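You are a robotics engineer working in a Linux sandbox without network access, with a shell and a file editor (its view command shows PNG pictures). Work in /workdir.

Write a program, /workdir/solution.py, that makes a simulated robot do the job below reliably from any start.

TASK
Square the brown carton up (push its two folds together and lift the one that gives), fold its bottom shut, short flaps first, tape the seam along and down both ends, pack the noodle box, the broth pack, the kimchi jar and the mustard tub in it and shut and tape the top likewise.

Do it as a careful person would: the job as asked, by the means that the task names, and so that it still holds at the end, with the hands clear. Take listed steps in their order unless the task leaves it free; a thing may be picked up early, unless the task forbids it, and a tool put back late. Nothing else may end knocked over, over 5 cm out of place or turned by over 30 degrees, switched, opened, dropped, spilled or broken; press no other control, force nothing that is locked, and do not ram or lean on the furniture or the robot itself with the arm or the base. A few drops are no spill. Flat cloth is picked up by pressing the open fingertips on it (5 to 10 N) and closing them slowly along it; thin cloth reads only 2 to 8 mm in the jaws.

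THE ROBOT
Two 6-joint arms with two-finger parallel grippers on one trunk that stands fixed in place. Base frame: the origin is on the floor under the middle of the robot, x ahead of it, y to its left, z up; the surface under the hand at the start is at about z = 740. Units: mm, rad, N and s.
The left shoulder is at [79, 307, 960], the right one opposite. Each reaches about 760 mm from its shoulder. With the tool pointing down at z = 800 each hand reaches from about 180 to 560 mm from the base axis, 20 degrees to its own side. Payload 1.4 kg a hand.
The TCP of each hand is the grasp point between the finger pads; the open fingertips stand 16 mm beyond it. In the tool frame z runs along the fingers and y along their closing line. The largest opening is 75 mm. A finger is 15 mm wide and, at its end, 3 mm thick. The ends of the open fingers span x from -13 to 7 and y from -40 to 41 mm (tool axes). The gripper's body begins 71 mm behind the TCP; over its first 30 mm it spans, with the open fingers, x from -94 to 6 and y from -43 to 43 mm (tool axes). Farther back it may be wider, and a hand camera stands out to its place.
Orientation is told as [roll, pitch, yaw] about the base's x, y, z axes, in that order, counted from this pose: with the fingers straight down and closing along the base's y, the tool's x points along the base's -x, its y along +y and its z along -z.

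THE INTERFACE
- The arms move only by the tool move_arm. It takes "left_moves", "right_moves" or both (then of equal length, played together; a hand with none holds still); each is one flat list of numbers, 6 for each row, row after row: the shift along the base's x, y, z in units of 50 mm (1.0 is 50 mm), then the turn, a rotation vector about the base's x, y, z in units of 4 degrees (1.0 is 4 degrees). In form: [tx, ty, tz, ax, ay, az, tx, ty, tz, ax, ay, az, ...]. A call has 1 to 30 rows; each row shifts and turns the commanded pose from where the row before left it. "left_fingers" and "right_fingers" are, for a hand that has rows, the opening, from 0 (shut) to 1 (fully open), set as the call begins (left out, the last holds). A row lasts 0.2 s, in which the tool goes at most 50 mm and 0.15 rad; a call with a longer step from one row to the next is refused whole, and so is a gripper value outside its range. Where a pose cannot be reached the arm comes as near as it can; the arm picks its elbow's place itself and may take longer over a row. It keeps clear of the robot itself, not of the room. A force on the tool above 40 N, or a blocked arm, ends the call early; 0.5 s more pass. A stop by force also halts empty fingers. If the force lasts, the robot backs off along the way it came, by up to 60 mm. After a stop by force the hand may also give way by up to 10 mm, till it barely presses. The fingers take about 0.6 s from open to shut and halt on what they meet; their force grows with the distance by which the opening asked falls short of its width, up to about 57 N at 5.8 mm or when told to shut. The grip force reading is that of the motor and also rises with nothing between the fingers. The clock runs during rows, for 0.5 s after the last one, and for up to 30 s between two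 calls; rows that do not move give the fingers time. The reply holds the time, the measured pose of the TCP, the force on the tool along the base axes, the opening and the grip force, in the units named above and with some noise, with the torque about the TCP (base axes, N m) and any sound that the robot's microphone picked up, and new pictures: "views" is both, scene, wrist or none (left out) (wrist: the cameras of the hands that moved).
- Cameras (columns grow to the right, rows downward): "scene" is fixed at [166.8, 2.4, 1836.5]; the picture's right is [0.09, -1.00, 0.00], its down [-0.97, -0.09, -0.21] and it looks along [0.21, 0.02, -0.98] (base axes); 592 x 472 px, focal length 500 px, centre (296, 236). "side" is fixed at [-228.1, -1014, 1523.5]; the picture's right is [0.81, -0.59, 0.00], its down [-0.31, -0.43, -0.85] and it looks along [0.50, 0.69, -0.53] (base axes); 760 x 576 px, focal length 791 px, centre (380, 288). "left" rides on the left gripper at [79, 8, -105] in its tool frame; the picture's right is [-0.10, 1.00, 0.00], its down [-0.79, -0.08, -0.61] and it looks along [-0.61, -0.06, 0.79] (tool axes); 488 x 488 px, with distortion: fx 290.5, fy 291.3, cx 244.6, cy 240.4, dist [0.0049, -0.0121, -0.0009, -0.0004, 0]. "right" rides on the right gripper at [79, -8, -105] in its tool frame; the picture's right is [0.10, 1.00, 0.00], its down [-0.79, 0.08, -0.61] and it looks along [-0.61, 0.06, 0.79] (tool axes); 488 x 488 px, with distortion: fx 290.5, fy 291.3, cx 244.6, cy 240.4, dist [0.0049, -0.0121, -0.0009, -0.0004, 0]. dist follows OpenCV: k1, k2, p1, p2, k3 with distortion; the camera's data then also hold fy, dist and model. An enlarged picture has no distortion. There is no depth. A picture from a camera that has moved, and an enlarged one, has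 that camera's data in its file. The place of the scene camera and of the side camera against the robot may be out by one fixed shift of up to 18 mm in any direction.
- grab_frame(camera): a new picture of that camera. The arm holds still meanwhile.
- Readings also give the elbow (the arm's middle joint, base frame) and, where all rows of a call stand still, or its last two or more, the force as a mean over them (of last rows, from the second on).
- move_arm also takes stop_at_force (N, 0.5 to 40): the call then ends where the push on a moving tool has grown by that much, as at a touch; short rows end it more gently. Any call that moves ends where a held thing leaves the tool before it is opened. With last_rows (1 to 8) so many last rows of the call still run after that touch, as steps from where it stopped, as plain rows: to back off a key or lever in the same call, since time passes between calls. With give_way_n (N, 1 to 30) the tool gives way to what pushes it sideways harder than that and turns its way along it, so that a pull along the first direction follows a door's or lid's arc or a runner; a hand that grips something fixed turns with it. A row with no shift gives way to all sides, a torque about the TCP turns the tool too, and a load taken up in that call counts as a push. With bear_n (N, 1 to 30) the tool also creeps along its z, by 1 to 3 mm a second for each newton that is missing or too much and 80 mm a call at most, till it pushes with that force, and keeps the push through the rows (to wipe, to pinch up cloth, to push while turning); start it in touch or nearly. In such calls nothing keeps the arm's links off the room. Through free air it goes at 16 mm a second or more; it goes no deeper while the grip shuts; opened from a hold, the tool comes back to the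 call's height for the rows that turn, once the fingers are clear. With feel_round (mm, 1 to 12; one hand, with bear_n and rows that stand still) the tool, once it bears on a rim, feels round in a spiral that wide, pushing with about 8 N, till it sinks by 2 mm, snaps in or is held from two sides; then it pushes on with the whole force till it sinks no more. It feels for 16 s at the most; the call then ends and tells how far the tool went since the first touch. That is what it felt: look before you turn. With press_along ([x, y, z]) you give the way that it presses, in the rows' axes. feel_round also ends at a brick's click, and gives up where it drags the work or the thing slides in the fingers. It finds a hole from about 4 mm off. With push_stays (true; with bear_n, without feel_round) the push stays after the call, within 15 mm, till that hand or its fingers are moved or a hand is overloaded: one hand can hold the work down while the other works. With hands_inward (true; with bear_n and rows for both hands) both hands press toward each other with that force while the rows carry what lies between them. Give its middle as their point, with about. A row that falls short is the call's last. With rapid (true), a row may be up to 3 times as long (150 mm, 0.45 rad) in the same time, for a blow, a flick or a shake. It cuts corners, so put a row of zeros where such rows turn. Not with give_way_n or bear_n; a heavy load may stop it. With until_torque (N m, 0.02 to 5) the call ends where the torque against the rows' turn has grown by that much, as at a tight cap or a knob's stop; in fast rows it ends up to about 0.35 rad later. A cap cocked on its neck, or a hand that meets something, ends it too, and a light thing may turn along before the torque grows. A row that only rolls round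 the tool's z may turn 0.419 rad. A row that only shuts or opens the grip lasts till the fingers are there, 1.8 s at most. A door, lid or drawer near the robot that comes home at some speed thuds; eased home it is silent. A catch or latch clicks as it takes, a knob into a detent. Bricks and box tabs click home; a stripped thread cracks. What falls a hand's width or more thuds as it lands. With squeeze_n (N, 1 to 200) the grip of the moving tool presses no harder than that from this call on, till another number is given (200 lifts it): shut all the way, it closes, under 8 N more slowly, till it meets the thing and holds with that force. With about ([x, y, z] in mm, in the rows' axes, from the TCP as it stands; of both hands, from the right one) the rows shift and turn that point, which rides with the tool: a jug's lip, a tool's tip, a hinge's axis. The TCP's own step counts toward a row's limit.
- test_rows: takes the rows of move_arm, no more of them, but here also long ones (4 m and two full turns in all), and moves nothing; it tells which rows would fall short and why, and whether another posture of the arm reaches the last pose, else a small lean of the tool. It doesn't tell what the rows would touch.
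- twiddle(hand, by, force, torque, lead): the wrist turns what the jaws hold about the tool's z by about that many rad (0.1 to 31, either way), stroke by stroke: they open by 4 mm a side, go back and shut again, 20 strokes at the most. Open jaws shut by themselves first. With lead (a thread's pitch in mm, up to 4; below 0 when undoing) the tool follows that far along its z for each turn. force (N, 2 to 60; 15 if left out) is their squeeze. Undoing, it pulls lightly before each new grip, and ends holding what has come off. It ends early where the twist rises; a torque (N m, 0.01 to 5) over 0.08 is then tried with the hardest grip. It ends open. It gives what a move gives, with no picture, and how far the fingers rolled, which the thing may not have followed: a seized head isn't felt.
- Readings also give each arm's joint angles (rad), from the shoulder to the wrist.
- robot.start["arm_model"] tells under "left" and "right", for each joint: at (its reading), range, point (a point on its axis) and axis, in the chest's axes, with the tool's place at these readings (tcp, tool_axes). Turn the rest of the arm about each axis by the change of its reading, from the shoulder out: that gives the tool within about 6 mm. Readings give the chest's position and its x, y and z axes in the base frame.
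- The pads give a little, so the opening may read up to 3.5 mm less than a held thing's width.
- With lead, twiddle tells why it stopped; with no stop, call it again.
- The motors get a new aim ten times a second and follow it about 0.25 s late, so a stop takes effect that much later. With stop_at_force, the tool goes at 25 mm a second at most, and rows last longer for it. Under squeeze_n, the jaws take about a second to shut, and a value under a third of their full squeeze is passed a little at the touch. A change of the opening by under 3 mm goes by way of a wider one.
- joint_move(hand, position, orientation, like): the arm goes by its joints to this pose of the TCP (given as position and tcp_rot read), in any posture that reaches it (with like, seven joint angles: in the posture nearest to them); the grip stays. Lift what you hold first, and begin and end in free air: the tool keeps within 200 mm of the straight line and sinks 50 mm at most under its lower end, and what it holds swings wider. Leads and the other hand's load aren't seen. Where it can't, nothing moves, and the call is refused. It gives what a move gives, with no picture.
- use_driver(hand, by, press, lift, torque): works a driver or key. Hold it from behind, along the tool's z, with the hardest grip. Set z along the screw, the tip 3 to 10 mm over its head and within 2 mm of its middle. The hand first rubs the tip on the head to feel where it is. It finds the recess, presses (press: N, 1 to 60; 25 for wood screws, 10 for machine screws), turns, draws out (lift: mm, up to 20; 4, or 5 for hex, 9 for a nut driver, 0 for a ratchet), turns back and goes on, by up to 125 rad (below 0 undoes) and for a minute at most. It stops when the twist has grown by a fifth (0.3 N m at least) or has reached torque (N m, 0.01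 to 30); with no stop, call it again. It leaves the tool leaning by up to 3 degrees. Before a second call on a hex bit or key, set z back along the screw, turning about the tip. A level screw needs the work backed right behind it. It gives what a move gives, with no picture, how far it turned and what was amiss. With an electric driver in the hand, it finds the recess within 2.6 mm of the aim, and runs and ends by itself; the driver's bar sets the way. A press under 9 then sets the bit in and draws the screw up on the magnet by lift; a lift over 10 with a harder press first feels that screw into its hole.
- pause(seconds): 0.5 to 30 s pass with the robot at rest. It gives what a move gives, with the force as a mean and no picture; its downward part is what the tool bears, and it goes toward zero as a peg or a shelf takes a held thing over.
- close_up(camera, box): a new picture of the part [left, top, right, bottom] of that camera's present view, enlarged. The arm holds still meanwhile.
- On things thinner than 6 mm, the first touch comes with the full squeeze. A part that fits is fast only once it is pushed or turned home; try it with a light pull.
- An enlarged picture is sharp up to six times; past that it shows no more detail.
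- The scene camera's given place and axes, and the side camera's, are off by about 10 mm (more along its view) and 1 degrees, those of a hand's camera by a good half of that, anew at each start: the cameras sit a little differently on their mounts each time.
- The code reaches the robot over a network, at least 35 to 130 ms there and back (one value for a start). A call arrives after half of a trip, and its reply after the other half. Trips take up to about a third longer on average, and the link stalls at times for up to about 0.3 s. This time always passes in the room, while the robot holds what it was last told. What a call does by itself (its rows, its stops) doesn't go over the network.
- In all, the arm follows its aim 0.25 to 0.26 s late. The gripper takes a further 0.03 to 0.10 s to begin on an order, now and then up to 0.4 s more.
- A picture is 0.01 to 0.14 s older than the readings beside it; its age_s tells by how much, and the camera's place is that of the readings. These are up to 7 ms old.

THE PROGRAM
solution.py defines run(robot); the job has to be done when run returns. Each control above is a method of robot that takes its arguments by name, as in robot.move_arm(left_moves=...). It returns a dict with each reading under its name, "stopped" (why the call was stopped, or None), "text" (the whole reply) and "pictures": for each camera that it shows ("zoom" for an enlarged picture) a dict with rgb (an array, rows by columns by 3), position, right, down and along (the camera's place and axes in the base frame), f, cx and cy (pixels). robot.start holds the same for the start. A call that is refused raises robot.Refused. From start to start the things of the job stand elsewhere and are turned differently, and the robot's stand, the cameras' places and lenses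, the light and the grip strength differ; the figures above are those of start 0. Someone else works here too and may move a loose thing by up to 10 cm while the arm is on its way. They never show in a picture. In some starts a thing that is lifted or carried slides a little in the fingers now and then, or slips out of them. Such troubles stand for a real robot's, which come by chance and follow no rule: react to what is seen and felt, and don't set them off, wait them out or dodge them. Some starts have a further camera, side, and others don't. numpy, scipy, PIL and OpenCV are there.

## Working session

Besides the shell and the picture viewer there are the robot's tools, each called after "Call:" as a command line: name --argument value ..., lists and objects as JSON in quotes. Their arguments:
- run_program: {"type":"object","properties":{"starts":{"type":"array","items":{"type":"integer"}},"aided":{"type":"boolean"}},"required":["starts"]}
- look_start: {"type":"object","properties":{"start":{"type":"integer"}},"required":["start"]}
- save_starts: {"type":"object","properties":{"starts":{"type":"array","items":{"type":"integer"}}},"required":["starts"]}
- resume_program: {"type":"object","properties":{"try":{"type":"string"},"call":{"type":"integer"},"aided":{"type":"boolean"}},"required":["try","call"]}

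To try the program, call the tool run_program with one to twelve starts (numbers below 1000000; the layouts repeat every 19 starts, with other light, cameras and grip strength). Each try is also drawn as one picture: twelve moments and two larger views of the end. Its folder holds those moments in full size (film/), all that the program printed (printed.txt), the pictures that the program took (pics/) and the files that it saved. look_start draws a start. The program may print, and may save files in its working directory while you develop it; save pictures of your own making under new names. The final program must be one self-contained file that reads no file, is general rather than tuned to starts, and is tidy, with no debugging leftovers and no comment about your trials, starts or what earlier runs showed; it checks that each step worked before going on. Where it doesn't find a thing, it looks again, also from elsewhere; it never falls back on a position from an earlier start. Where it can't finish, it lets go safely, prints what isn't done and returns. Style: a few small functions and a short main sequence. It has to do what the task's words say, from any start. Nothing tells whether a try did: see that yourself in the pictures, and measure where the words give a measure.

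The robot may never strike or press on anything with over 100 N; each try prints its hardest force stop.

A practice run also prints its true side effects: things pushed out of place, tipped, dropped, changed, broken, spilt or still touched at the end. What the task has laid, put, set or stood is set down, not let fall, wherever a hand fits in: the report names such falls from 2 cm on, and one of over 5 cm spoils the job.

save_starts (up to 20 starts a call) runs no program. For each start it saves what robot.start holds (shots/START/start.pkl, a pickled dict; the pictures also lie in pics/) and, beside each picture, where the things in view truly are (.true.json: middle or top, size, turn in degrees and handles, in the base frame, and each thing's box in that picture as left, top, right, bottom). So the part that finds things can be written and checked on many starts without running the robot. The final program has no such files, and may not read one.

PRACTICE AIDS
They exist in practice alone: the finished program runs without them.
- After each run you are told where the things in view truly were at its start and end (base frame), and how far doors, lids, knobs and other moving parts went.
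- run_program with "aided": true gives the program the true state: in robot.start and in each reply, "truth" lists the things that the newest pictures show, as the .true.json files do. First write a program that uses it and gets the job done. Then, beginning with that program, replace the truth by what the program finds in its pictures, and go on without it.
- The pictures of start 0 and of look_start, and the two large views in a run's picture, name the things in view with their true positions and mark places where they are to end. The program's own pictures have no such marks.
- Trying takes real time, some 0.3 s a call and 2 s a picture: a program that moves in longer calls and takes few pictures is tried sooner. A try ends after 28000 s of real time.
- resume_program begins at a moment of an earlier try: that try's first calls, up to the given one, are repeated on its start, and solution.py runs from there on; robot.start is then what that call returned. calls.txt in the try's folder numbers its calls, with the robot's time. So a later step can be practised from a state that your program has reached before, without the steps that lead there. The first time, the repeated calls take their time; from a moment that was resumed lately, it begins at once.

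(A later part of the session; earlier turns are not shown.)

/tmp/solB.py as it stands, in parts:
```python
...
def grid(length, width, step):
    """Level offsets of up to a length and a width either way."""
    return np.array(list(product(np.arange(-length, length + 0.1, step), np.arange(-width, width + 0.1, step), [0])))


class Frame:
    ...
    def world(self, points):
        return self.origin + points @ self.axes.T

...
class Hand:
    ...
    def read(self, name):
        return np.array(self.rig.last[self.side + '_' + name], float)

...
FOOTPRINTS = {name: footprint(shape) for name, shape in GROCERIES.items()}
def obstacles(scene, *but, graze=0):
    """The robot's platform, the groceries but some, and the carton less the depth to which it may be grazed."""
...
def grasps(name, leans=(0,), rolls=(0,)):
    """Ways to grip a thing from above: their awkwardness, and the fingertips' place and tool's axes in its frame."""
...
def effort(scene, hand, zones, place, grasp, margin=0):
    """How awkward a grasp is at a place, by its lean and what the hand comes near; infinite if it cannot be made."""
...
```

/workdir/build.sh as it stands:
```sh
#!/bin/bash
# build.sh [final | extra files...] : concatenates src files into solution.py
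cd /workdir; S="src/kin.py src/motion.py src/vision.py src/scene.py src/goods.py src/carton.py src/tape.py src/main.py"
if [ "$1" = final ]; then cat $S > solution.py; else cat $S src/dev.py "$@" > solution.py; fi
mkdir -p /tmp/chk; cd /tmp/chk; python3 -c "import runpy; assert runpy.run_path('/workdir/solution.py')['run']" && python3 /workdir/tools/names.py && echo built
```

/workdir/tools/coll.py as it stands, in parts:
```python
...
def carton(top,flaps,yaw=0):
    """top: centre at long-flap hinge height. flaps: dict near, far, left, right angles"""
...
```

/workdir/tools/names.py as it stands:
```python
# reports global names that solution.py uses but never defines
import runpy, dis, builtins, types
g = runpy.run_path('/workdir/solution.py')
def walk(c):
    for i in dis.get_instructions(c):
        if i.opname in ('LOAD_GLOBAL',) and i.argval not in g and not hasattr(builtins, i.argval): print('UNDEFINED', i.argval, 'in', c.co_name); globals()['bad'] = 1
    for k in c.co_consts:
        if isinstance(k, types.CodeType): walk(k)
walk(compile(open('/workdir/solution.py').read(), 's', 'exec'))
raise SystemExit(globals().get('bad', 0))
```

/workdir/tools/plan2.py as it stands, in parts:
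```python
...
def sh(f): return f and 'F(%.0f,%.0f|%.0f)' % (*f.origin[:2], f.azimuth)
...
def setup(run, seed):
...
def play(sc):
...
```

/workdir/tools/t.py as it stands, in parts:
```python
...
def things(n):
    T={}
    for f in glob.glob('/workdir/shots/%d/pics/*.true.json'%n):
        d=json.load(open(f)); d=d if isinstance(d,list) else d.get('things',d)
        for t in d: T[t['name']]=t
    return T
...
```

```bash
cd /workdir; cat /tmp/mc0.txt /tmp/mc1.txt | cut -c1-210 | head -42; export OMP_NUM_THREADS=1; python3 - <<'E'
import sys
sys.argv=['x']; __name__='no'
exec(open('/workdir/tools/plan2.py').read())
sc=setup('088_start123',142)
print({n:sh(f) for n,f in sc.things.items()}, sh(sc.carton), sh(sc.station), sh(sc.leaflet), sh(sc.edge))
print(play(sc))
print({n:sh(f) for n,f in sc.things.items()})
for name in sc.things:
    zones=obstacles(sc,name); st=sc.things[name]
    e=[effort(sc,sc.rig.left,zones,st,g) for g in grasps(name, range(0, 51, 10), (0, -10, 10, -18, 18))]
    print(name, np.sum(np.isfinite(e)), min(e))
img=np.dstack([sc.bare*120]*3).astype(np.uint8); img=cv2.resize(img,None,fx=5,fy=5,interpolation=0)
for n,f in sc.things.items():
    for p in f.world(FOOTPRINTS[n]): cv2.circle(img,(int(p[1]+750),int(p[0])),2,(0,0,255),-1)
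for p in sc.carton.world(grid(182,130,10)): cv2.circle(img,(int(p[1]+750),int(p[0])),1,(0,200,255),-1)
cv2.circle(img,(int(sc.station.origin[1]+750),int(sc.station.origin[0])),175,(255,0,0),1)
cv2.imwrite('view/a.png',img[::-1,::-1])
E
```

```text
0 088_start114 114 noo>524,144,-76(0) mus>284,120,-15(3) kim>584,216,14(0) bro>296,300,42(0) drag | noo>356,36,-1(0) ; bro>320,48,42(0) ; kim>404,36,10(2 4s) ; ; 22s
1 088_start115 115 JOG mus 567,168 mus>488,204,-2(0) kim>452,288,0(0) bro>488,348,-17(0) drag | noo>380,24,15(0) ; bro>380,36,-62(0) ; kim>392,36,0(0) ; mus>308,156,-2(0) ; 23s
2 088_start116 116 noo>488,132,13(0) JOG bro 359,-61 bro>356,72,-85(0) kim>464,204,0(0) drag | bro>308,384,-130(0) noo>404,36,12(6) ; bro>380,84,-130(0) ; kim>404,96,0(0) ; mus>440,72,0(3 8s) ; 38s
3 088_start117 117 kim>380,120,0(0) JOG noo 432,0 noo>452,216,89(5) drag | noo>284,84,86(9) ; bro>320,48,40(0) ; ; mus>392,108,0(0) ; 14s
4 088_start118 118 mus>296,120,0(0) noo>416,120,-3(0) drag | noo>404,24,-4(0) ; bro>404,24,-80(9) ; kim>404,24,0(0 4s) ; ; 15s
5 088_start119 119 bro>500,264,-84(0) mus>500,348,0(0) drag | noo>344,84,39(0) ; JOG bro 570,249 bro>368,120,-111(0) ; kim>392,108,0(3 4s) kim>356,108,0(0) ; mus>368,132,0(0) ; 26s
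6 088_start120 120 bro>296,180,85(0) drag | JOG noo 485,251 noo>404,96,-27(0) ; ; kim>428,72,0(2 4s) ; mus>392,108,0(0 4s) ; 23s
7 088_start121 121 kim>512,228,0(0) JOG bro 392,-10 bro>476,168,-23(0) drag | noo>356,84,-1(0) ; bro>368,60,-22(0) ; kim>392,108,0(0) ; mus>416,84,0(0 3s) ; 17s
8 088_start122 122 kim>332,276,0(0) noo>476,288,-18(2) drag | noo>332,144,-17(5) ; JOG bro 430,318 bro>296,168,-91(0) ; kim>284,180,0(0) ; mus>260,180,0(0) ; 17s
9 088_start123 123 JOG bro 323,-6 bro>308,120,-87(0) kim>560,156,0(0) drag | bro>476,60,-176(1) noo>320,84,-73(9) ; bro>344,84,-174(0) ; kim>356,96,-2(0) ; mus>356,72,0(3 10s) ; 38s
10 088_start124 124 noo>428,120,0(0) kim>500,228,0(0) drag | noo>428,72,-27(0) ; JOG bro 707,95 TIGHT [no room for broth pack] FAILED no room for broth pack 12s
11 088_start125 125 JOG noo 316,87 noo>488,204,-83(0) kim>260,108,0(0) bro>332,144,28(0) drag | noo>296,24,-142(0) ; bro>320,48,43(0) ; ; mus>416,84,0(0) ; 12s
12 089_start126 126 JOG kim 465,143 kim>356,144,-9(0) mus>500,144,0(2) noo>572,192,83(0) drag | noo>404,48,-4(0) ; bro>392,48,94(4) ; ; mus>392,108,-2(0) ; 15s
13 089_start127 127 JOG noo 335,177 noo>488,252,91(0) bro>452,144,-6(0) kim>608,132,0(3) drag | noo>404,24,30(0) noo>368,12,13(0) ; bro>440,60,23(0) ; kim>428,48,0(3 4s) ; mus>428,60,0(0 4s) ; 27s
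14 089_start128 128 JOG kim 486,249 kim>476,252,5(0) noo>344,192,0(0) bro>512,348,-87(0) drag | noo>320,96,-76(0) ; bro>332,144,-102(0) ; kim>320,144,3(0) ; mus>332,144,0(0 4s) ; 22s
15 089_start129 129 noo>308,216,-22(0) kim>476,312,0(0) drag | noo>380,24,6(0) ; JOG bro 473,199 bro>392,96,-115(0) ; kim>392,108,3(0) ; mus>380,120,0(0) ; 19s
16 089_start130 130 mus>344,120,0(0) bro>272,120,93(0) kim>500,120,-60(0) drag | noo>452,36,147(0) ; ; kim>428,72,-62(0) ; ; 15s
17 089_start131 131 JOG noo 335,137 noo>500,204,101(0) kim>380,156,0(0) drag | noo>332,60,174(0) ; ; kim>356,132,1(0) ; mus>368,132,0(0) ; 12s
18 089_start132 132 kim>404,240,0(0) bro>416,312,-11(0) drag | noo>320,108,-15(0) ; bro>320,96,-12(0) ; JOG kim 453,279 kim>404,96,-4(2) ; mus>392,108,0(0) ; 12s
0 088_start114 152 noo>524,144,-76(0) JOG mus 578,-58 mus>296,120,-27(4) kim>284,312,0(0) bro>356,396,42(0) drag | noo>368,24,-7(0) ; bro>332,48,39(0) ; kim>332,48,-1(0) ; ; 18s
1 088_start115 153 mus>476,192,0(0) kim>476,276,0(0) JOG bro 268,51 bro>476,360,-12(0) drag | noo>428,24,-14(0) ; bro>380,48,-57(0) ; kim>380,48,-1(0) ; mus>416,48,2(0) ; 21s
0 088_start114 133 noo>524,144,-76(0) mus>284,120,-15(3) JOG kim 534,-62 kim>620,60,10(3) bro>284,312,-62(0) drag | noo>356,36,-5(0) ; bro>308,36,-62(0) ; kim>404,36,9(4 4s) ; ; 23s
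1 088_start115 134 JOG mus 535,44 mus>476,192,4(2) kim>464,276,0(0) bro>488,348,-2(0) drag | noo>392,36,15(0) ; bro>380,48,-3(0) ; kim>380,48,0(0) ; mus>404,36,1(0) ; 24s
2 088_start116 135 JOG noo 482,135 noo>488,132,13(0) bro>272,84,-41(0) kim>368,72,0(2) drag | kim>464,204,-5(0) bro>248,120,-70(0) noo>392,48,15(6) ; ; kim>404,96,-3(0) ; mus>440,72,0(3 8s) ; 38s
3 088_start117 136 bro>440,180,55(0) JOG kim 453,17 kim>368,120,-10(0) bro>452,228,74(0) kim>512,132,-13(0) noo>344,120,2(0) drag | noo>332,96,3(0) ; bro>392,108,73(0) ; kim>404,96,-16(0) ; mus>404,96,0(0) ; 20
4 088_start118 137 mus>296,120,0(0) JOG noo 455,-34 noo>416,120,-12(6) drag | noo>392,12,2(0) ; bro>392,12,-80(9) ; kim>380,120,0(0 3s) ; ; 14s
5 088_start119 138 bro>488,276,-84(0) JOG mus 523,174 mus>548,192,1(0) drag | noo>344,96,9(0) ; bro>368,120,-113(0) ; kim>404,96,0(3 4s) ; mus>404,96,0(0 3s) ; 24s
6 088_start120 139 bro>296,180,85(0) drag | JOG noo 452,242 noo>368,84,-7(0) ; bro>308,156,80(0) ; kim>428,72,0(2 4s) ; mus>404,96,0(0 4s) ; 23s
7 088_start121 140 kim>500,228,0(0) JOG bro 323,19 bro>512,96,-95(0) drag | noo>356,84,-1(0) ; bro>404,96,-113(0) ; kim>392,108,-3(0) ; mus>404,96,0(0 4s) ; 19s
8 088_start122 141 kim>416,324,0(0) noo>524,264,-3(3) drag | JOG noo 509,220 noo>320,156,-5(0) ; bro>296,108,-41(1) ; kim>332,144,1(0) ; mus>260,180,0(0) ; 22s
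9 088_start123 142 mus>284,120,-30(3) JOG kim 439,45 TIGHT [no room for kimchi jar] [no room for kimchi jar] TIGHT [no room for broth pack] TIGHT [no room for broth pack] [no room for broth pack] FAILED no room
10 088_start124 143 noo>428,120,0(0) kim>500,252,0(0) drag | noo>368,72,3(0) ; bro>428,72,22(3) ; kim>392,108,0(0) ; mus>428,84,0(0 4s) ; 22s
11 088_start125 144 JOG noo 297,56 noo>308,120,-141(0) kim>452,240,0(0) bro>464,96,28(0) drag | noo>308,72,-94(0) ; bro>320,72,28(0) ; kim>428,72,-1(0) ; mus>428,84,0(0) ; 14s
12 089_start126 145 mus>488,144,0(2) JOG noo 393,-30 noo>572,192,88(0) drag | noo>392,12,14(0) kim>548,204,0(0) noo>392,48,-14(0) ; bro>404,48,49(4) ; kim>380,120,0(0) ; mus>392,108,0(0) ; 22s
13 089_start127 146 bro>488,240,-21(0) drag | noo>392,24,4(0) ; bro>308,84,-23(0) ; JOG kim 596,-5 kim>428,48,-1(4) ; mus>428,60,0(0 4s) ; 24s
14 089_start128 147 bro>284,120,2(0) drag | noo>392,24,14(0) ; ; kim>320,144,0(0 3s) ; mus>320,144,0(0 4s) ; 19s
15 089_start129 148 noo>452,336,-7(0) kim>368,192,0(0) drag | noo>344,36,32(0) ; JOG bro 500,233 bro>392,96,-114(2) ; kim>380,120,4(0) ; mus>380,120,0(0) mus>380,84,0(0) ; 18s
16 089_start130 149 mus>344,120,0(0) bro>260,120,93(0) kim>512,120,74(0) drag | noo>452,48,147(0) ; ; JOG kim 515,173 kim>428,72,89(0 3s) ; ; 20s
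17 089_start131 150 noo>488,264,97(0) JOG kim 419,160 kim>356,168,3(0) drag | noo>284,48,69(0) ; ; kim>344,144,3(0) ; mus>368,132,0(0) ; 12s
18 089_start132 151 kim>392,228,0(0) bro>404,300,-11(0) drag | ; JOG bro 478,292 bro>380,108,32(3) ; kim>380,108,0(0) ; mus>392,108,0(0) ; 11s
{'noodle box': 'F(438,110|1)', 'broth pack': 'F(371,9|-72)', 'kimchi jar': 'F(483,-17|-0)', 'mustard tub': 'F(611,66|-0)'} F(452,-258|91) F(400,-170|90) F(638,-283|-2) F(243,-269|-2)
mus>284,120,-30(3) JOG kim 439,45 TIGHT [no room for kimchi jar] [no room for kimchi jar] TIGHT [no room for broth pack] TIGHT [no room for broth pack] [no room for broth pack] FAILED no room for broth pack
{'noodle box': 'F(438,110|1)', 'broth pack': 'F(371,9|-72)', 'kimchi jar': 'F(440,45|3)', 'mustard tub': 'F(283,115|-30)'}
noodle box 0 inf
broth pack 41 0.0
kimchi jar 174 0.0
mustard tub 152 0.0
```

View /workdir/view/a.png

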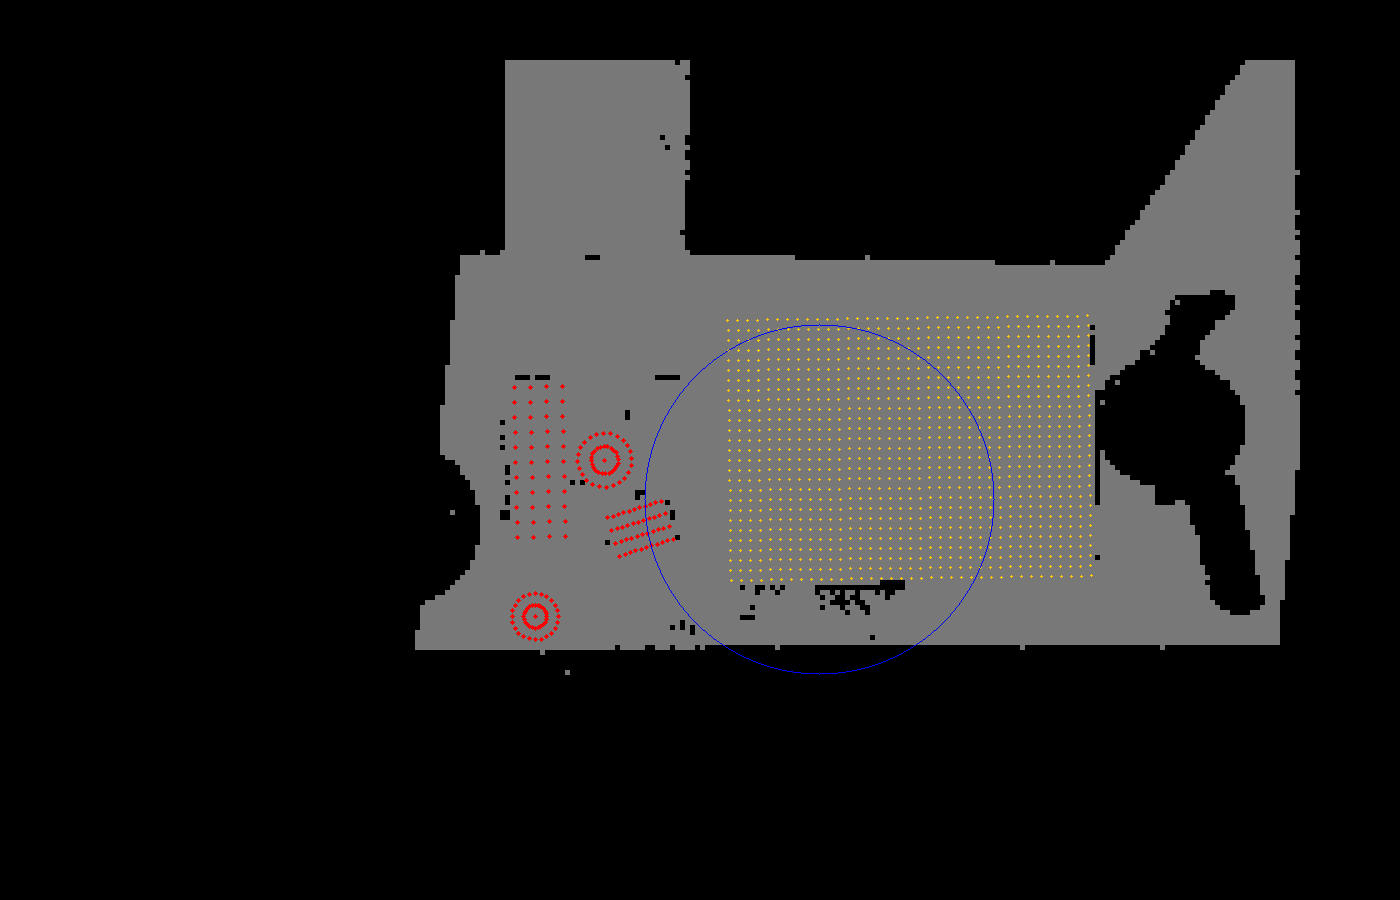

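```bash
cd /workdir; ./build.sh final && cp solution.py old/solution_090.py && rm -rf old/src_090 && cp -r src old/src_090; awk 'length>120' solution.py | wc -l; diff old/solution_089.py solution.py
```

```text
built
0
883,888c883,887
< def footprint(name, place):
<     length, width, _ = GROCERIES[name].size
<     if GROCERIES[name].period == 1:
<         return place.world(np.vstack([drum(length * k / 2, 0)[::2] for k in range(3)]))
<     points = product(np.linspace(-0.5, 0.5, 11) * length, np.linspace(-0.5, 0.5, 4) * width, [0])
<     return place.world(np.array(list(points)))
---
> def footprint(shape):
>     length, width, _ = shape.size
>     if shape.period == 1:
>         return np.vstack([drum(length * k / 2, 0)[::2] for k in range(3)])
>     return np.array(list(product(np.linspace(-0.5, 0.5, 11) * length, np.linspace(-0.5, 0.5, 4) * width, [0])))
891,892c890,894
< def obstacles(scene, but, graze=0):
<     """The robot's platform, the groceries other than one, and the carton less the depth to which it may be grazed."""
---
> FOOTPRINTS = {name: footprint(shape) for name, shape in GROCERIES.items()}
> 
> 
> def obstacles(scene, *but, graze=0):
>     """The robot's platform, the groceries but some, and the carton less the depth to which it may be grazed."""
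895c897
<         if name != but and place:
---
>         if name not in but and place:
941c943
<     points = footprint(name, place)
---
>     points = place.world(FOOTPRINTS[name])
945,946c947,949
< def plan_move(scene, name, drawback, pairs=None):
<     """The best free place to which the left hand can bring a thing, and its grasp before and after; or None."""
---
> def plan_move(scene, name, drawback, pairs=None, least=9, without=()):
>     """The best place with a least room to which the left hand can bring a thing, and its grasp before and after;
>     or None. It may be planned as if some other things were gone."""
951c954
<     hand, start, zones = scene.rig.left, scene.things[name], obstacles(scene, name)
---
>     hand, start, zones = scene.rig.left, scene.things[name], obstacles(scene, name, *without)
953,954c956,958
<     picks, best = picks_among(zones) or picks_among(obstacles(scene, name, graze=10)), (np.inf, None)
<     spots = sorted(product(range(200, 640, 12), range(-60, 420, 12)), key=lambda spot: start.distance(Frame(*spot)))
---
>     picks, best = picks_among(zones) or picks_among(obstacles(scene, name, *without, graze=10)), (np.inf, None)
>     spots = [spot for spot in product(range(200, 640, 12), range(-60, 420, 12)) if scene.room_at([(*spot, 0)]) > 20]
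>     spots.sort(key=lambda spot: start.distance(Frame(*spot)))
962c966
<         way += drawback(place) + max(24 - room, 0) / 2 if room > 9 else np.inf
---
>         way += drawback(place) + max(24 - room, 0) / 2 if room > least else np.inf
1046c1050
<     plan = plan_move(scene, name, drawback, pairs)
---
>     plan = plan_move(scene, name, drawback, pairs) or plan_move(scene, name, drawback, pairs, least=2)
1067c1071
<     """As long as a thing cannot be moved, clear the others out of ever wider zones."""
---
>     """As long as a thing cannot be moved, clear the others from where it could go and out of ever wider zones."""
1071c1075,1077
<         clear(scene, zones, [*keep, name])
---
>         plan = plan_move(scene, name, drawback, without=set(scene.things) - set(keep))
>         goal = [Zone(plan[0], *GROCERIES[name].size[:2], margin=28)] if plan else []
>         clear(scene, zones + goal, [*keep, name])
1077c1083
<         return min(zone.gap(footprint(name, place)) for zone in zones)
---
>         return min(zone.gap(place.world(FOOTPRINTS[name])) for zone in zones)
```

Call:
run_program --starts '[136,138,139,140,141,142,143,144,152,153,154,155]' --aided false

```text
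start 136: the program ran to its end; ended at 1082 s after 513 calls; force stops 0; side effects: none; picture: runs/090_start136/film.png
truly, at the start (base frame, mm): brown carton middle [322.0, -197.0, 742.0], turned -68.0 degrees; noodle box middle [338.0, -7.0, 757.0], turned 1.0 degrees; brown carton inside top [276.0, -215.0, 818.0], turned -68.0 degrees; broth pack middle [545.0, 107.0, 772.0], turned -138.0 degrees; kimchi jar middle [426.0, 92.0, 770.0], turned 67.0 degrees; mustard tub middle [522.0, 223.0, 760.0], turned -3.0 degrees; tie ring middle [308.0, 435.0, 746.0], turned -45.0 degrees; brown carton left wall middle [309.0, -164.0, 748.0], turned to 2.0 degrees (shut 90.0, open 0.0); brown carton left bottom flap middle [226.0, -198.0, 748.0], turned to 0.0 degrees (shut 90.0, open 0.0); brown carton front bottom flap middle [235.0, -232.0, 742.0], turned to 0.0 degrees (shut 90.0, open 0.0); brown carton back wall middle [379.0, -336.0, 751.0], turned to 178.0 degrees (shut 90.0, open 0.0); brown carton left top flap middle [392.0, -130.0, 748.0], turned to 0.0 degrees (shut 90.0, open 0.0); brown carton front top flap middle [409.0, -162.0, 742.0], turned to 0.0 degrees (shut 90.0, open 0.0); brown carton back bottom flap middle [292.0, -371.0, 751.0], turned to 0.0 degrees (shut 90.0, open 0.0); brown carton back top flap middle [466.0, -300.0, 751.0], turned to 0.0 degrees (shut 90.0, open 0.0); splash pan middle [325.0, 260.0, 749.0], turned -78.0 degrees
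truly, at the end (base frame, mm): brown carton middle [453.0, -99.0, 797.0], turned -39.0 degrees; noodle box middle [419.0, -142.0, 764.0], turned 139.0 degrees; brown carton inside top [405.0, -158.0, 748.0], turned -39.0 degrees; broth pack middle [385.0, -190.0, 775.0], turned 139.0 degrees; kimchi jar middle [421.0, -142.0, 811.0], turned 50.0 degrees; mustard tub middle [385.0, -182.0, 827.0], turned -112.0 degrees; tie ring middle [308.0, 435.0, 746.0], turned -45.0 degrees; red tape gun middle [387.0, -522.0, 769.0], turned 7.0 degrees; brown carton back wall middle [361.0, -221.0, 797.0], turned to 92.6 degrees (shut 90.0, open 0.0); splash pan middle [325.0, 260.0, 749.0], turned -78.0 degrees; brown carton back top flap middle [385.0, -192.0, 853.0], turned to 90.2 degrees (shut 90.0, open 0.0); cup washer foot middle [485.0, 385.0, 759.0], turned -90.0 degrees
truly, parts that move: brown carton left wall turns from 90 (shut) to 0 (open) degrees: 2 at the start, 2 to 135 on the way, 87.4 at the end; brown carton left bottom flap turns from 90 (shut) to 0 (open) degrees: 0 at the start, 0 to 161.2 on the way, 89.7 at the end; brown carton front bottom flap turns from 90 (shut) to 0 (open) degrees: 0 at the start, 0 to 90.5 on the way, 90 at the end; brown carton back wall turns from 90 (shut) to 0 (open) degrees: 178 at the start, 45 to 178 on the way, 92.6 at the end; brown carton left top flap turns from 90 (shut) to 0 (open) degrees: 0 at the start, 0 to 160.2 on the way, 96.7 at the end; brown carton front top flap turns from 90 (shut) to 0 (open) degrees: 0 at the start, -31.5 to 90.5 on the way, 90.5 at the end; brown carton back bottom flap turns from 90 (shut) to 0 (open) degrees: 0 at the start, -33.3 to 90.5 on the way, 90 at the end; brown carton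 back top flap turns from 90 (shut) to 0 (open) degrees: 0 at the start, -0.4 to 90.5 on the way, 90.2 at the end

start 138: the program ran to its end; ended at 1331 s after 605 calls; force stops 1, the hardest at 41 N; side effects: none; picture: runs/090_start138/film.png
truly, at the start (base frame, mm): noodle box middle [378.0, 217.0, 757.0], turned -6.0 degrees; brown carton inside top [391.0, -68.0, 818.0], turned -87.0 degrees; broth pack middle [317.0, 136.0, 772.0], turned -85.0 degrees; kimchi jar middle [607.0, 116.0, 770.0], turned 74.0 degrees; mustard tub middle [513.0, 119.0, 760.0], turned 41.0 degrees; splash pan middle [375.0, 360.0, 749.0], turned -78.0 degrees; brown carton front bottom flap middle [347.0, -70.0, 742.0], turned to 0.0 degrees (shut 90.0, open 0.0); brown carton back bottom flap middle [354.0, -220.0, 751.0], turned to 0.0 degrees (shut 90.0, open 0.0); brown carton left bottom flap middle [349.0, -35.0, 748.0], turned to 0.0 degrees (shut 90.0, open 0.0); brown carton right bottom flap middle [359.0, -255.0, 744.0], turned to -0.0 degrees (shut 90.0, open 0.0); brown carton back wall middle [448.0, -216.0, 751.0], turned to 178.0 degrees (shut 90.0, open 0.0); brown carton left wall middle [439.0, -31.0, 748.0], turned to 2.0 degrees (shut 90.0, open 0.0); brown carton right wall middle [449.0, -251.0, 744.0], turned to 2.0 degrees (shut 90.0, open 0.0); tie ring middle [358.0, 535.0, 746.0], turned -45.0 degrees; brown carton front top flap middle [535.0, -62.0, 742.0], turned to 0.0 degrees (shut 90.0, open 0.0); brown carton back top flap middle [541.0, -212.0, 751.0], turned to 0.0 degrees (shut 90.0, open 0.0)
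truly, at the end (base frame, mm): brown carton middle [440.0, -101.0, 797.0], turned -34.0 degrees; noodle box middle [405.0, -146.0, 764.0], turned -34.0 degrees; brown carton inside top [397.0, -165.0, 748.0], turned -34.0 degrees; broth pack middle [378.0, -191.0, 775.0], turned 148.0 degrees; kimchi jar middle [412.0, -145.0, 811.0], turned 58.0 degrees; mustard tub middle [375.0, -194.0, 827.0], turned -53.0 degrees; tie ring middle [358.0, 535.0, 746.0], turned -45.0 degrees; kimchi pot middle [165.0, -795.0, 763.0], turned -90.0 degrees; pickled radish pot middle [255.0, -795.0, 763.0], turned -90.0 degrees; red tape gun middle [440.0, -443.0, 769.0], turned 5.0 degrees; splash pan middle [375.0, 360.0, 749.0], turned -78.0 degrees; brown carton back wall middle [360.0, -232.0, 797.0], turned to 92.5 degrees (shut 90.0, open 0.0); bean sprout pot middle [345.0, -795.0, 763.0], turned -90.0 degrees; brown carton back top flap middle [381.0, -200.0, 853.0], turned to 90.2 degrees (shut 90.0, open 0.0); black bean pot middle [165.0, -885.0, 763.0], turned -90.0 degrees; seaweed pot middle [255.0, -885.0, 763.0], turned -90.0 degrees
truly, parts that move: brown carton front bottom flap turns from 90 (shut) to 0 (open) degrees: 0 at the start, 0 to 90.4 on the way, 90 at the end; brown carton back bottom flap turns from 90 (shut) to 0 (open) degrees: 0 at the start, -33.5 to 90.5 on the way, 90 at the end; brown carton left bottom flap turns from 90 (shut) to 0 (open) degrees: 0 at the start, 0 to 151.7 on the way, 89.7 at the end; brown carton right bottom flap turns from 90 (shut) to 0 (open) degrees: -0 at the start, -0 to 158.5 on the way, 89.7 at the end; brown carton back wall turns from 90 (shut) to 0 (open) degrees: 178 at the start, 45 to 178 on the way, 92.5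 at the end; brown carton left wall turns from 90 (shut) to 0 (open) degrees: 2 at the start, 2 to 135 on the way, 87.5 at the end; brown carton right wall turns from 90 (shut) to 0 (open) degrees: 2 at the start, 2 to 135 on the way, 87.5 at the end; brown carton front top flap turns from 90 (shut) to 0 (open) degrees: 0 at the start, -34 to 90.4 on the way, 90.4 at the end
Mishap: stopped in row 11 (right hand): the held thing left the tool; the commanded pose is now the measured one
Mishap: stopped in row 27 (right hand): the force on the tool passed its limit at 41 N (the readings are from after the stop); the commanded pose is now the measured one
Mishap: stopped in row 13 (right hand): the held thing left the tool; the commanded pose is now the measured one

start 139: the program ran to its end; ended at 1095 s after 504 calls; force stops 0; side effects: none; picture: runs/090_start139/film.png
truly, at the start (base frame, mm): brown carton middle [396.0, -35.0, 742.0], turned -90.0 degrees; noodle box middle [411.0, 259.0, 757.0], turned -8.0 degrees; brown carton inside top [346.0, -35.0, 818.0], turned -90.0 degrees; broth pack middle [429.0, 158.0, 772.0], turned -113.0 degrees; kimchi jar middle [604.0, 205.0, 770.0], turned -64.0 degrees; mustard tub middle [568.0, 332.0, 760.0], turned -113.0 degrees; brown carton left bottom flap middle [306.0, 0.0, 748.0], turned to 0.0 degrees (shut 90.0, open 0.0); brown carton front bottom flap middle [302.0, -35.0, 742.0], turned to 0.0 degrees (shut 90.0, open 0.0); brown carton back bottom flap middle [301.0, -185.0, 751.0], turned to 0.0 degrees (shut 90.0, open 0.0); brown carton left wall middle [396.0, 0.0, 748.0], turned to 2.0 degrees (shut 90.0, open 0.0); brown carton right bottom flap middle [305.0,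 -220.0, 744.0], turned to -0.0 degrees (shut 90.0, open 0.0); brown carton back wall middle [395.0, -185.0, 751.0], turned to 178.0 degrees (shut 90.0, open 0.0); splash pan middle [375.0, 410.0, 749.0], turned -78.0 degrees; brown carton right wall middle [395.0, -221.0, 744.0], turned to 2.0 degrees (shut 90.0, open 0.0); brown carton left top flap middle [486.0, -1.0, 748.0], turned to 0.0 degrees (shut 90.0, open 0.0); brown carton front top flap middle [490.0, -36.0, 742.0], turned to 0.0 degrees (shut 90.0, open 0.0)
truly, at the end (base frame, mm): brown carton middle [438.0, -65.0, 797.0], turned -31.0 degrees; noodle box middle [405.0, -107.0, 764.0], turned -31.0 degrees; brown carton inside top [398.0, -131.0, 748.0], turned -31.0 degrees; kimchi jar middle [411.0, -109.0, 811.0], turned -76.0 degrees; mustard tub middle [379.0, -159.0, 827.0], turned 6.0 degrees; kimchi pot middle [165.0, -745.0, 763.0], turned -90.0 degrees; tie ring middle [358.0, 585.0, 746.0], turned -45.0 degrees; pickled radish pot middle [255.0, -745.0, 763.0], turned -90.0 degrees; splash pan middle [375.0, 410.0, 749.0], turned -78.0 degrees; bean sprout pot middle [345.0, -745.0, 763.0], turned -90.0 degrees; black bean pot middle [165.0, -835.0, 763.0], turned -90.0 degrees; seaweed pot middle [255.0, -835.0, 763.0], turned -90.0 degrees; brown carton back wall middle [362.0, -199.0, 797.0], turned to 91.4 degrees (shut 90.0, open 0.0); spinach pot middle [345.0, -835.0, 763.0], turned -90.0 degrees; brown carton back top flap middle [381.0, -166.0, 853.0], turned to 90.2 degrees (shut 90.0, open 0.0); red tape gun middle [491.0, -387.0, 769.0], turned -1.0 degrees
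truly, parts that move: brown carton left bottom flap turns from 90 (shut) to 0 (open) degrees: 0 at the start, 0 to 154.7 on the way, 89.7 at the end; brown carton front bottom flap turns from 90 (shut) to 0 (open) degrees: 0 at the start, 0 to 90.6 on the way, 90 at the end; brown carton back bottom flap turns from 90 (shut) to 0 (open) degrees: 0 at the start, -27.4 to 90.7 on the way, 90 at the end; brown carton left wall turns from 90 (shut) to 0 (open) degrees: 2 at the start, 2 to 135 on the way, 88.6 at the end; brown carton right bottom flap turns from 90 (shut) to 0 (open) degrees: -0 at the start, -0 to 156.6 on the way, 89.7 at the end; brown carton back wall turns from 90 (shut) to 0 (open) degrees: 178 at the start, 45 to 178 on the way, 91.4 at the end; brown carton right wall turns from 90 (shut) to 0 (open) degrees: 2 at the start, 2 to 135 on the way, 88.6 at the end; brown carton left top flap turns from 90 (shut) to 0 (open) degrees: 0 at the start, -1.5 to 152.2 on the way, 94.3 at the end

start 140: the program ran to its end; ended at 1074 s after 510 calls; force stops 0; side effects: none; picture: runs/090_start140/film.png
truly, at the start (base frame, mm): noodle box middle [385.0, 100.0, 757.0], turned -2.0 degrees; brown carton inside top [400.0, -175.0, 818.0], turned -90.0 degrees; broth pack middle [310.0, -22.0, 772.0], turned 151.0 degrees; kimchi jar middle [523.0, 57.0, 770.0], turned 16.0 degrees; mustard tub middle [563.0, 163.0, 760.0], turned 17.0 degrees; brown carton front bottom flap middle [356.0, -175.0, 742.0], turned to 0.0 degrees (shut 90.0, open 0.0); brown carton left bottom flap middle [360.0, -140.0, 748.0], turned to 0.0 degrees (shut 90.0, open 0.0); tie ring middle [358.0, 435.0, 746.0], turned -45.0 degrees;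 brown carton back bottom flap middle [356.0, -325.0, 751.0], turned to 0.0 degrees (shut 90.0, open 0.0); brown carton left wall middle [450.0, -140.0, 748.0], turned to 2.0 degrees (shut 90.0, open 0.0); brown carton back wall middle [450.0, -325.0, 751.0], turned to 178.0 degrees (shut 90.0, open 0.0); brown carton right bottom flap middle [360.0, -360.0, 744.0], turned to -0.0 degrees (shut 90.0, open 0.0); splash pan middle [375.0, 260.0, 749.0], turned -78.0 degrees; brown carton right wall middle [450.0, -360.0, 744.0], turned to 2.0 degrees (shut 90.0, open 0.0); brown carton left top flap middle [540.0, -140.0, 748.0], turned to 0.0 degrees (shut 90.0, open 0.0); brown carton front top flap middle [544.0, -175.0, 742.0], turned to 0.0 degrees (shut 90.0, open 0.0)
truly, at the end (base frame, mm): brown carton middle [462.0, -97.0, 797.0], turned -42.0 degrees; noodle box middle [428.0, -143.0, 764.0], turned 138.0 degrees; brown carton inside top [411.0, -154.0, 748.0], turned -42.0 degrees; broth pack middle [382.0, -186.0, 775.0], turned -42.0 degrees; kimchi jar middle [426.0, -139.0, 811.0], turned -4.0 degrees; mustard tub middle [394.0, -180.0, 827.0], turned -96.0 degrees; tie ring middle [358.0, 435.0, 746.0], turned -45.0 degrees; red tape gun middle [462.0, -553.0, 769.0], turned 7.0 degrees; brown carton back wall middle [364.0, -215.0, 797.0], turned to 92.5 degrees (shut 90.0, open 0.0); splash pan middle [375.0, 260.0, 749.0], turned -78.0 degrees; brown carton back top flap middle [389.0, -187.0, 853.0], turned to 90.2 degrees (shut 90.0, open 0.0)
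truly, parts that move: brown carton front bottom flap turns from 90 (shut) to 0 (open) degrees: 0 at the start, -1.4 to 90.6 on the way, 90 at the end; brown carton left bottom flap turns from 90 (shut) to 0 (open) degrees: 0 at the start, 0 to 161.3 on the way, 89.7 at the end; brown carton back bottom flap turns from 90 (shut) to 0 (open) degrees: 0 at the start, -36 to 90.6 on the way, 90 at the end; brown carton left wall turns from 90 (shut) to 0 (open) degrees: 2 at the start, 2 to 135 on the way, 87.5 at the end; brown carton back wall turns from 90 (shut) to 0 (open) degrees: 178 at the start, 45 to 178 on the way, 92.5 at the end; brown carton right bottom flap turns from 90 (shut) to 0 (open) degrees: -0 at the start, -0 to 156.8 on the way, 89.7 at the end; brown carton right wall turns from 90 (shut) to 0 (open) degrees: 2 at the start, 2 to 135 on the way, 87.5 at the end; brown carton left top flap turns from 90 (shut) to 0 (open) degrees: 0 at the start, 0 to 160.6 on the way, 96.9 at the end
Mishap: the broth pack is not where it was

start 141: the program ran to its end; ended at 727 s after 344 calls; force stops 0; side effects: none; picture: runs/090_start141/film.png
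truly, at the start (base frame, mm): brown carton middle [305.0, -16.0, 742.0], turned -78.0 degrees; noodle box middle [541.0, 230.0, 757.0], turned -3.0 degrees; brown carton inside top [256.0, -26.0, 818.0], turned -78.0 degrees; broth pack middle [497.0, 374.0, 772.0], turned 140.0 degrees; kimchi jar middle [381.0, 232.0, 770.0], turned -80.0 degrees; mustard tub middle [249.0, 254.0, 760.0], turned 129.0 degrees; brown carton front bottom flap middle [213.0, -35.0, 742.0], turned to 0.0 degrees (shut 90.0, open 0.0); brown carton left wall middle [297.0, 19.0, 748.0], turned to 2.0 degrees (shut 90.0, open 0.0); brown carton left bottom flap middle [209.0, 0.0, 748.0], turned to 0.0 degrees (shut 90.0, open 0.0); brown carton back wall middle [336.0, -162.0, 751.0], turned to 178.0 degrees (shut 90.0, open 0.0); brown carton back bottom flap middle [245.0, -182.0, 751.0], turned to 0.0 degrees (shut 90.0, open 0.0); brown carton left top flap middle [385.0, 38.0, 748.0], turned to 0.0 degrees (shut 90.0, open 0.0); brown carton front top flap middle [396.0, 4.0, 742.0], turned to 0.0 degrees (shut 90.0, open 0.0); brown carton right wall middle [344.0, -197.0, 744.0], turned to 2.0 degrees (shut 90.0, open 0.0); brown carton right bottom flap middle [256.0, -215.0, 744.0], turned to -0.0 degrees (shut 90.0, open 0.0); splash pan middle [325.0, 410.0, 749.0], turned -78.0 degrees
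truly, at the end (base frame, mm): brown carton middle [467.0, -77.0, 797.0], turned -87.0 degrees; noodle box middle [369.0, 106.0, 757.0], turned -34.0 degrees; brown carton inside top [390.0, -80.0, 748.0], turned -87.0 degrees; broth pack middle [253.0, 222.0, 772.0], turned 80.0 degrees; kimchi jar middle [464.0, 370.0, 770.0], turned -81.0 degrees; mustard tub middle [257.0, 324.0, 760.0], turned 129.0 degrees; tie ring middle [308.0, 585.0, 746.0], turned -45.0 degrees; splash pan middle [325.0, 410.0, 749.0], turned -78.0 degrees; pickled radish pot middle [205.0, -745.0, 763.0], turned -90.0 degrees; kimchi pot middle [115.0, -745.0, 763.0], turned -90.0 degrees; bean sprout pot middle [295.0, -745.0, 763.0], turned -90.0 degrees; seaweed pot middle [205.0, -835.0, 763.0], turned -90.0 degrees; black bean pot middle [115.0, -835.0, 763.0], turned -90.0 degrees; cup washer foot middle [485.0, 535.0, 759.0], turned -90.0 degrees; spinach pot middle [295.0, -835.0, 763.0], turned -90.0 degrees; red tape gun middle [450.0, -374.0, 769.0], turned 57.0 degrees
truly, parts that move: brown carton front bottom flap turns from 90 (shut) to 0 (open) degrees: 0 at the start, -1.2 to 90.5 on the way, 90.3 at the end; brown carton left wall turns from 90 (shut) to 0 (open) degrees: 2 at the start, 2 to 135 on the way, 87.4 at the end; brown carton left bottom flap turns from 90 (shut) to 0 (open) degrees: 0 at the start, 0 to 160.1 on the way, 93.6 at the end; brown carton back wall turns from 90 (shut) to 0 (open) degrees: 178 at the start, 45 to 178 on the way, 92.6 at the end; brown carton back bottom flap turns from 90 (shut) to 0 (open) degrees: 0 at the start, -37.2 to 90.6 on the way, 90.3 at the end; brown carton left top flap turns from 90 (shut) to 0 (open) degrees: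 0 at the start, 0 to 0 on the way, 0 at the end; brown carton front top flap turns from 90 (shut) to 0 (open) degrees: 0 at the start, -34.1 to 3.3 on the way, -8.2 at the end; brown carton right wall turns from 90 (shut) to 0 (open) degrees: 2 at the start, 2 to 135 on the way, 87.4 at the end
Mishap: stopped in row 21 (right hand): the held thing left the tool; the commanded pose is now the measured one
Mishap: the fingers landed on the noodle box
Mishap: there is no room to move the noodle box
Mishap: there is no room to move the noodle box
Mishap: there is no room to move the noodle box
Mishap: there is no room to move the noodle box
Mishap: there is no room to move the noodle box
Mishap: there is no room to move the noodle box
Stopped, as it failed 8 times. Not done: pack the noodle box, pack the broth pack, pack the kimchi jar, pack the mustard tub, fold the short top flaps, fold the long top flaps, tape the top, put the tape gun back.

start 142: the program ran to its end; ended at 1118 s after 504 calls; force stops 0; side effects: none; picture: runs/090_start142/film.png
truly, at the start (base frame, mm): brown carton middle [452.0, -174.0, 742.0], turned -90.0 degrees; noodle box middle [439.0, 121.0, 757.0], turned 1.0 degrees; brown carton inside top [402.0, -175.0, 818.0], turned -90.0 degrees; broth pack middle [373.0, 21.0, 772.0], turned -75.0 degrees; kimchi jar middle [485.0, -4.0, 770.0], turned -62.0 degrees; mustard tub middle [613.0, 77.0, 760.0], turned 56.0 degrees; brown carton left bottom flap middle [362.0, -140.0, 748.0], turned to 0.0 degrees (shut 90.0, open 0.0); brown carton front bottom flap middle [358.0, -175.0, 742.0], turned to 0.0 degrees (shut 90.0, open 0.0); brown carton left wall middle [452.0, -139.0, 748.0], turned to 2.0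 degrees (shut 90.0, open 0.0); tie ring middle [358.0, 435.0, 746.0], turned -45.0 degrees; brown carton back bottom flap middle [359.0, -325.0, 751.0], turned to 0.0 degrees (shut 90.0, open 0.0); brown carton back wall middle [453.0, -324.0, 751.0], turned to 178.0 degrees (shut 90.0, open 0.0); brown carton left top flap middle [542.0, -139.0, 748.0], turned to 0.0 degrees (shut 90.0, open 0.0); brown carton front top flap middle [546.0, -174.0, 742.0], turned to 0.0 degrees (shut 90.0, open 0.0); splash pan middle [375.0, 260.0, 749.0], turned -78.0 degrees; brown carton back top flap middle [547.0, -324.0, 751.0], turned to 0.0 degrees (shut 90.0, open 0.0)
truly, at the end (base frame, mm): brown carton middle [451.0, -106.0, 797.0], turned -40.0 degrees; brown carton inside top [402.0, -164.0, 748.0], turned -40.0 degrees; broth pack middle [378.0, -196.0, 775.0], turned -37.0 degrees; kimchi jar middle [420.0, -148.0, 811.0], turned -82.0 degrees; mustard tub middle [377.0, -197.0, 827.0], turned -53.0 degrees; tie ring middle [358.0, 435.0, 746.0], turned -45.0 degrees; red tape gun middle [422.0, -515.0, 769.0], turned 13.0 degrees; splash pan middle [375.0, 260.0, 749.0], turned -78.0 degrees; brown carton back wall middle [357.0, -227.0, 797.0], turned to 92.6 degrees (shut 90.0, open 0.0); brown carton back top flap middle [382.0, -198.0, 853.0], turned to 90.3 degrees (shut 90.0, open 0.0); kimchi pot middle [165.0, -895.0, 763.0], turned -90.0 degrees; pickled radish pot middle [255.0, -895.0, 763.0], turned -90.0 degrees
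truly, parts that move: brown carton left bottom flap turns from 90 (shut) to 0 (open) degrees: 0 at the start, 0 to 161.1 on the way, 89.7 at the end; brown carton front bottom flap turns from 90 (shut) to 0 (open) degrees: 0 at the start, 0 to 90.5 on the way, 90 at the end; brown carton left wall turns from 90 (shut) to 0 (open) degrees: 2 at the start, 2 to 135 on the way, 87.4 at the end; brown carton back bottom flap turns from 90 (shut) to 0 (open) degrees: 0 at the start, -36.6 to 90.5 on the way, 90 at the end; brown carton back wall turns from 90 (shut) to 0 (open) degrees: 178 at the start, 45 to 178 on the way, 92.6 at the end; brown carton left top flap turns from 90 (shut) to 0 (open) degrees: 0 at the start, -1.5 to 152.4 on the way, 92 at the end; brown carton front top flap turns from 90 (shut) to 0 (open) degrees: 0 at the start, -36.3 to 90.4 on the way, 90.4 at the end; brown carton back top flap turns from 90 (shut) to 0 (open) degrees: 0 at the start, -0.6 to 90.4 on the way, 90.3 at the end

start 143: the program ran to its end; ended at 1239 s after 593 calls; force stops 0; side effects: none; picture: runs/090_start143/film.png
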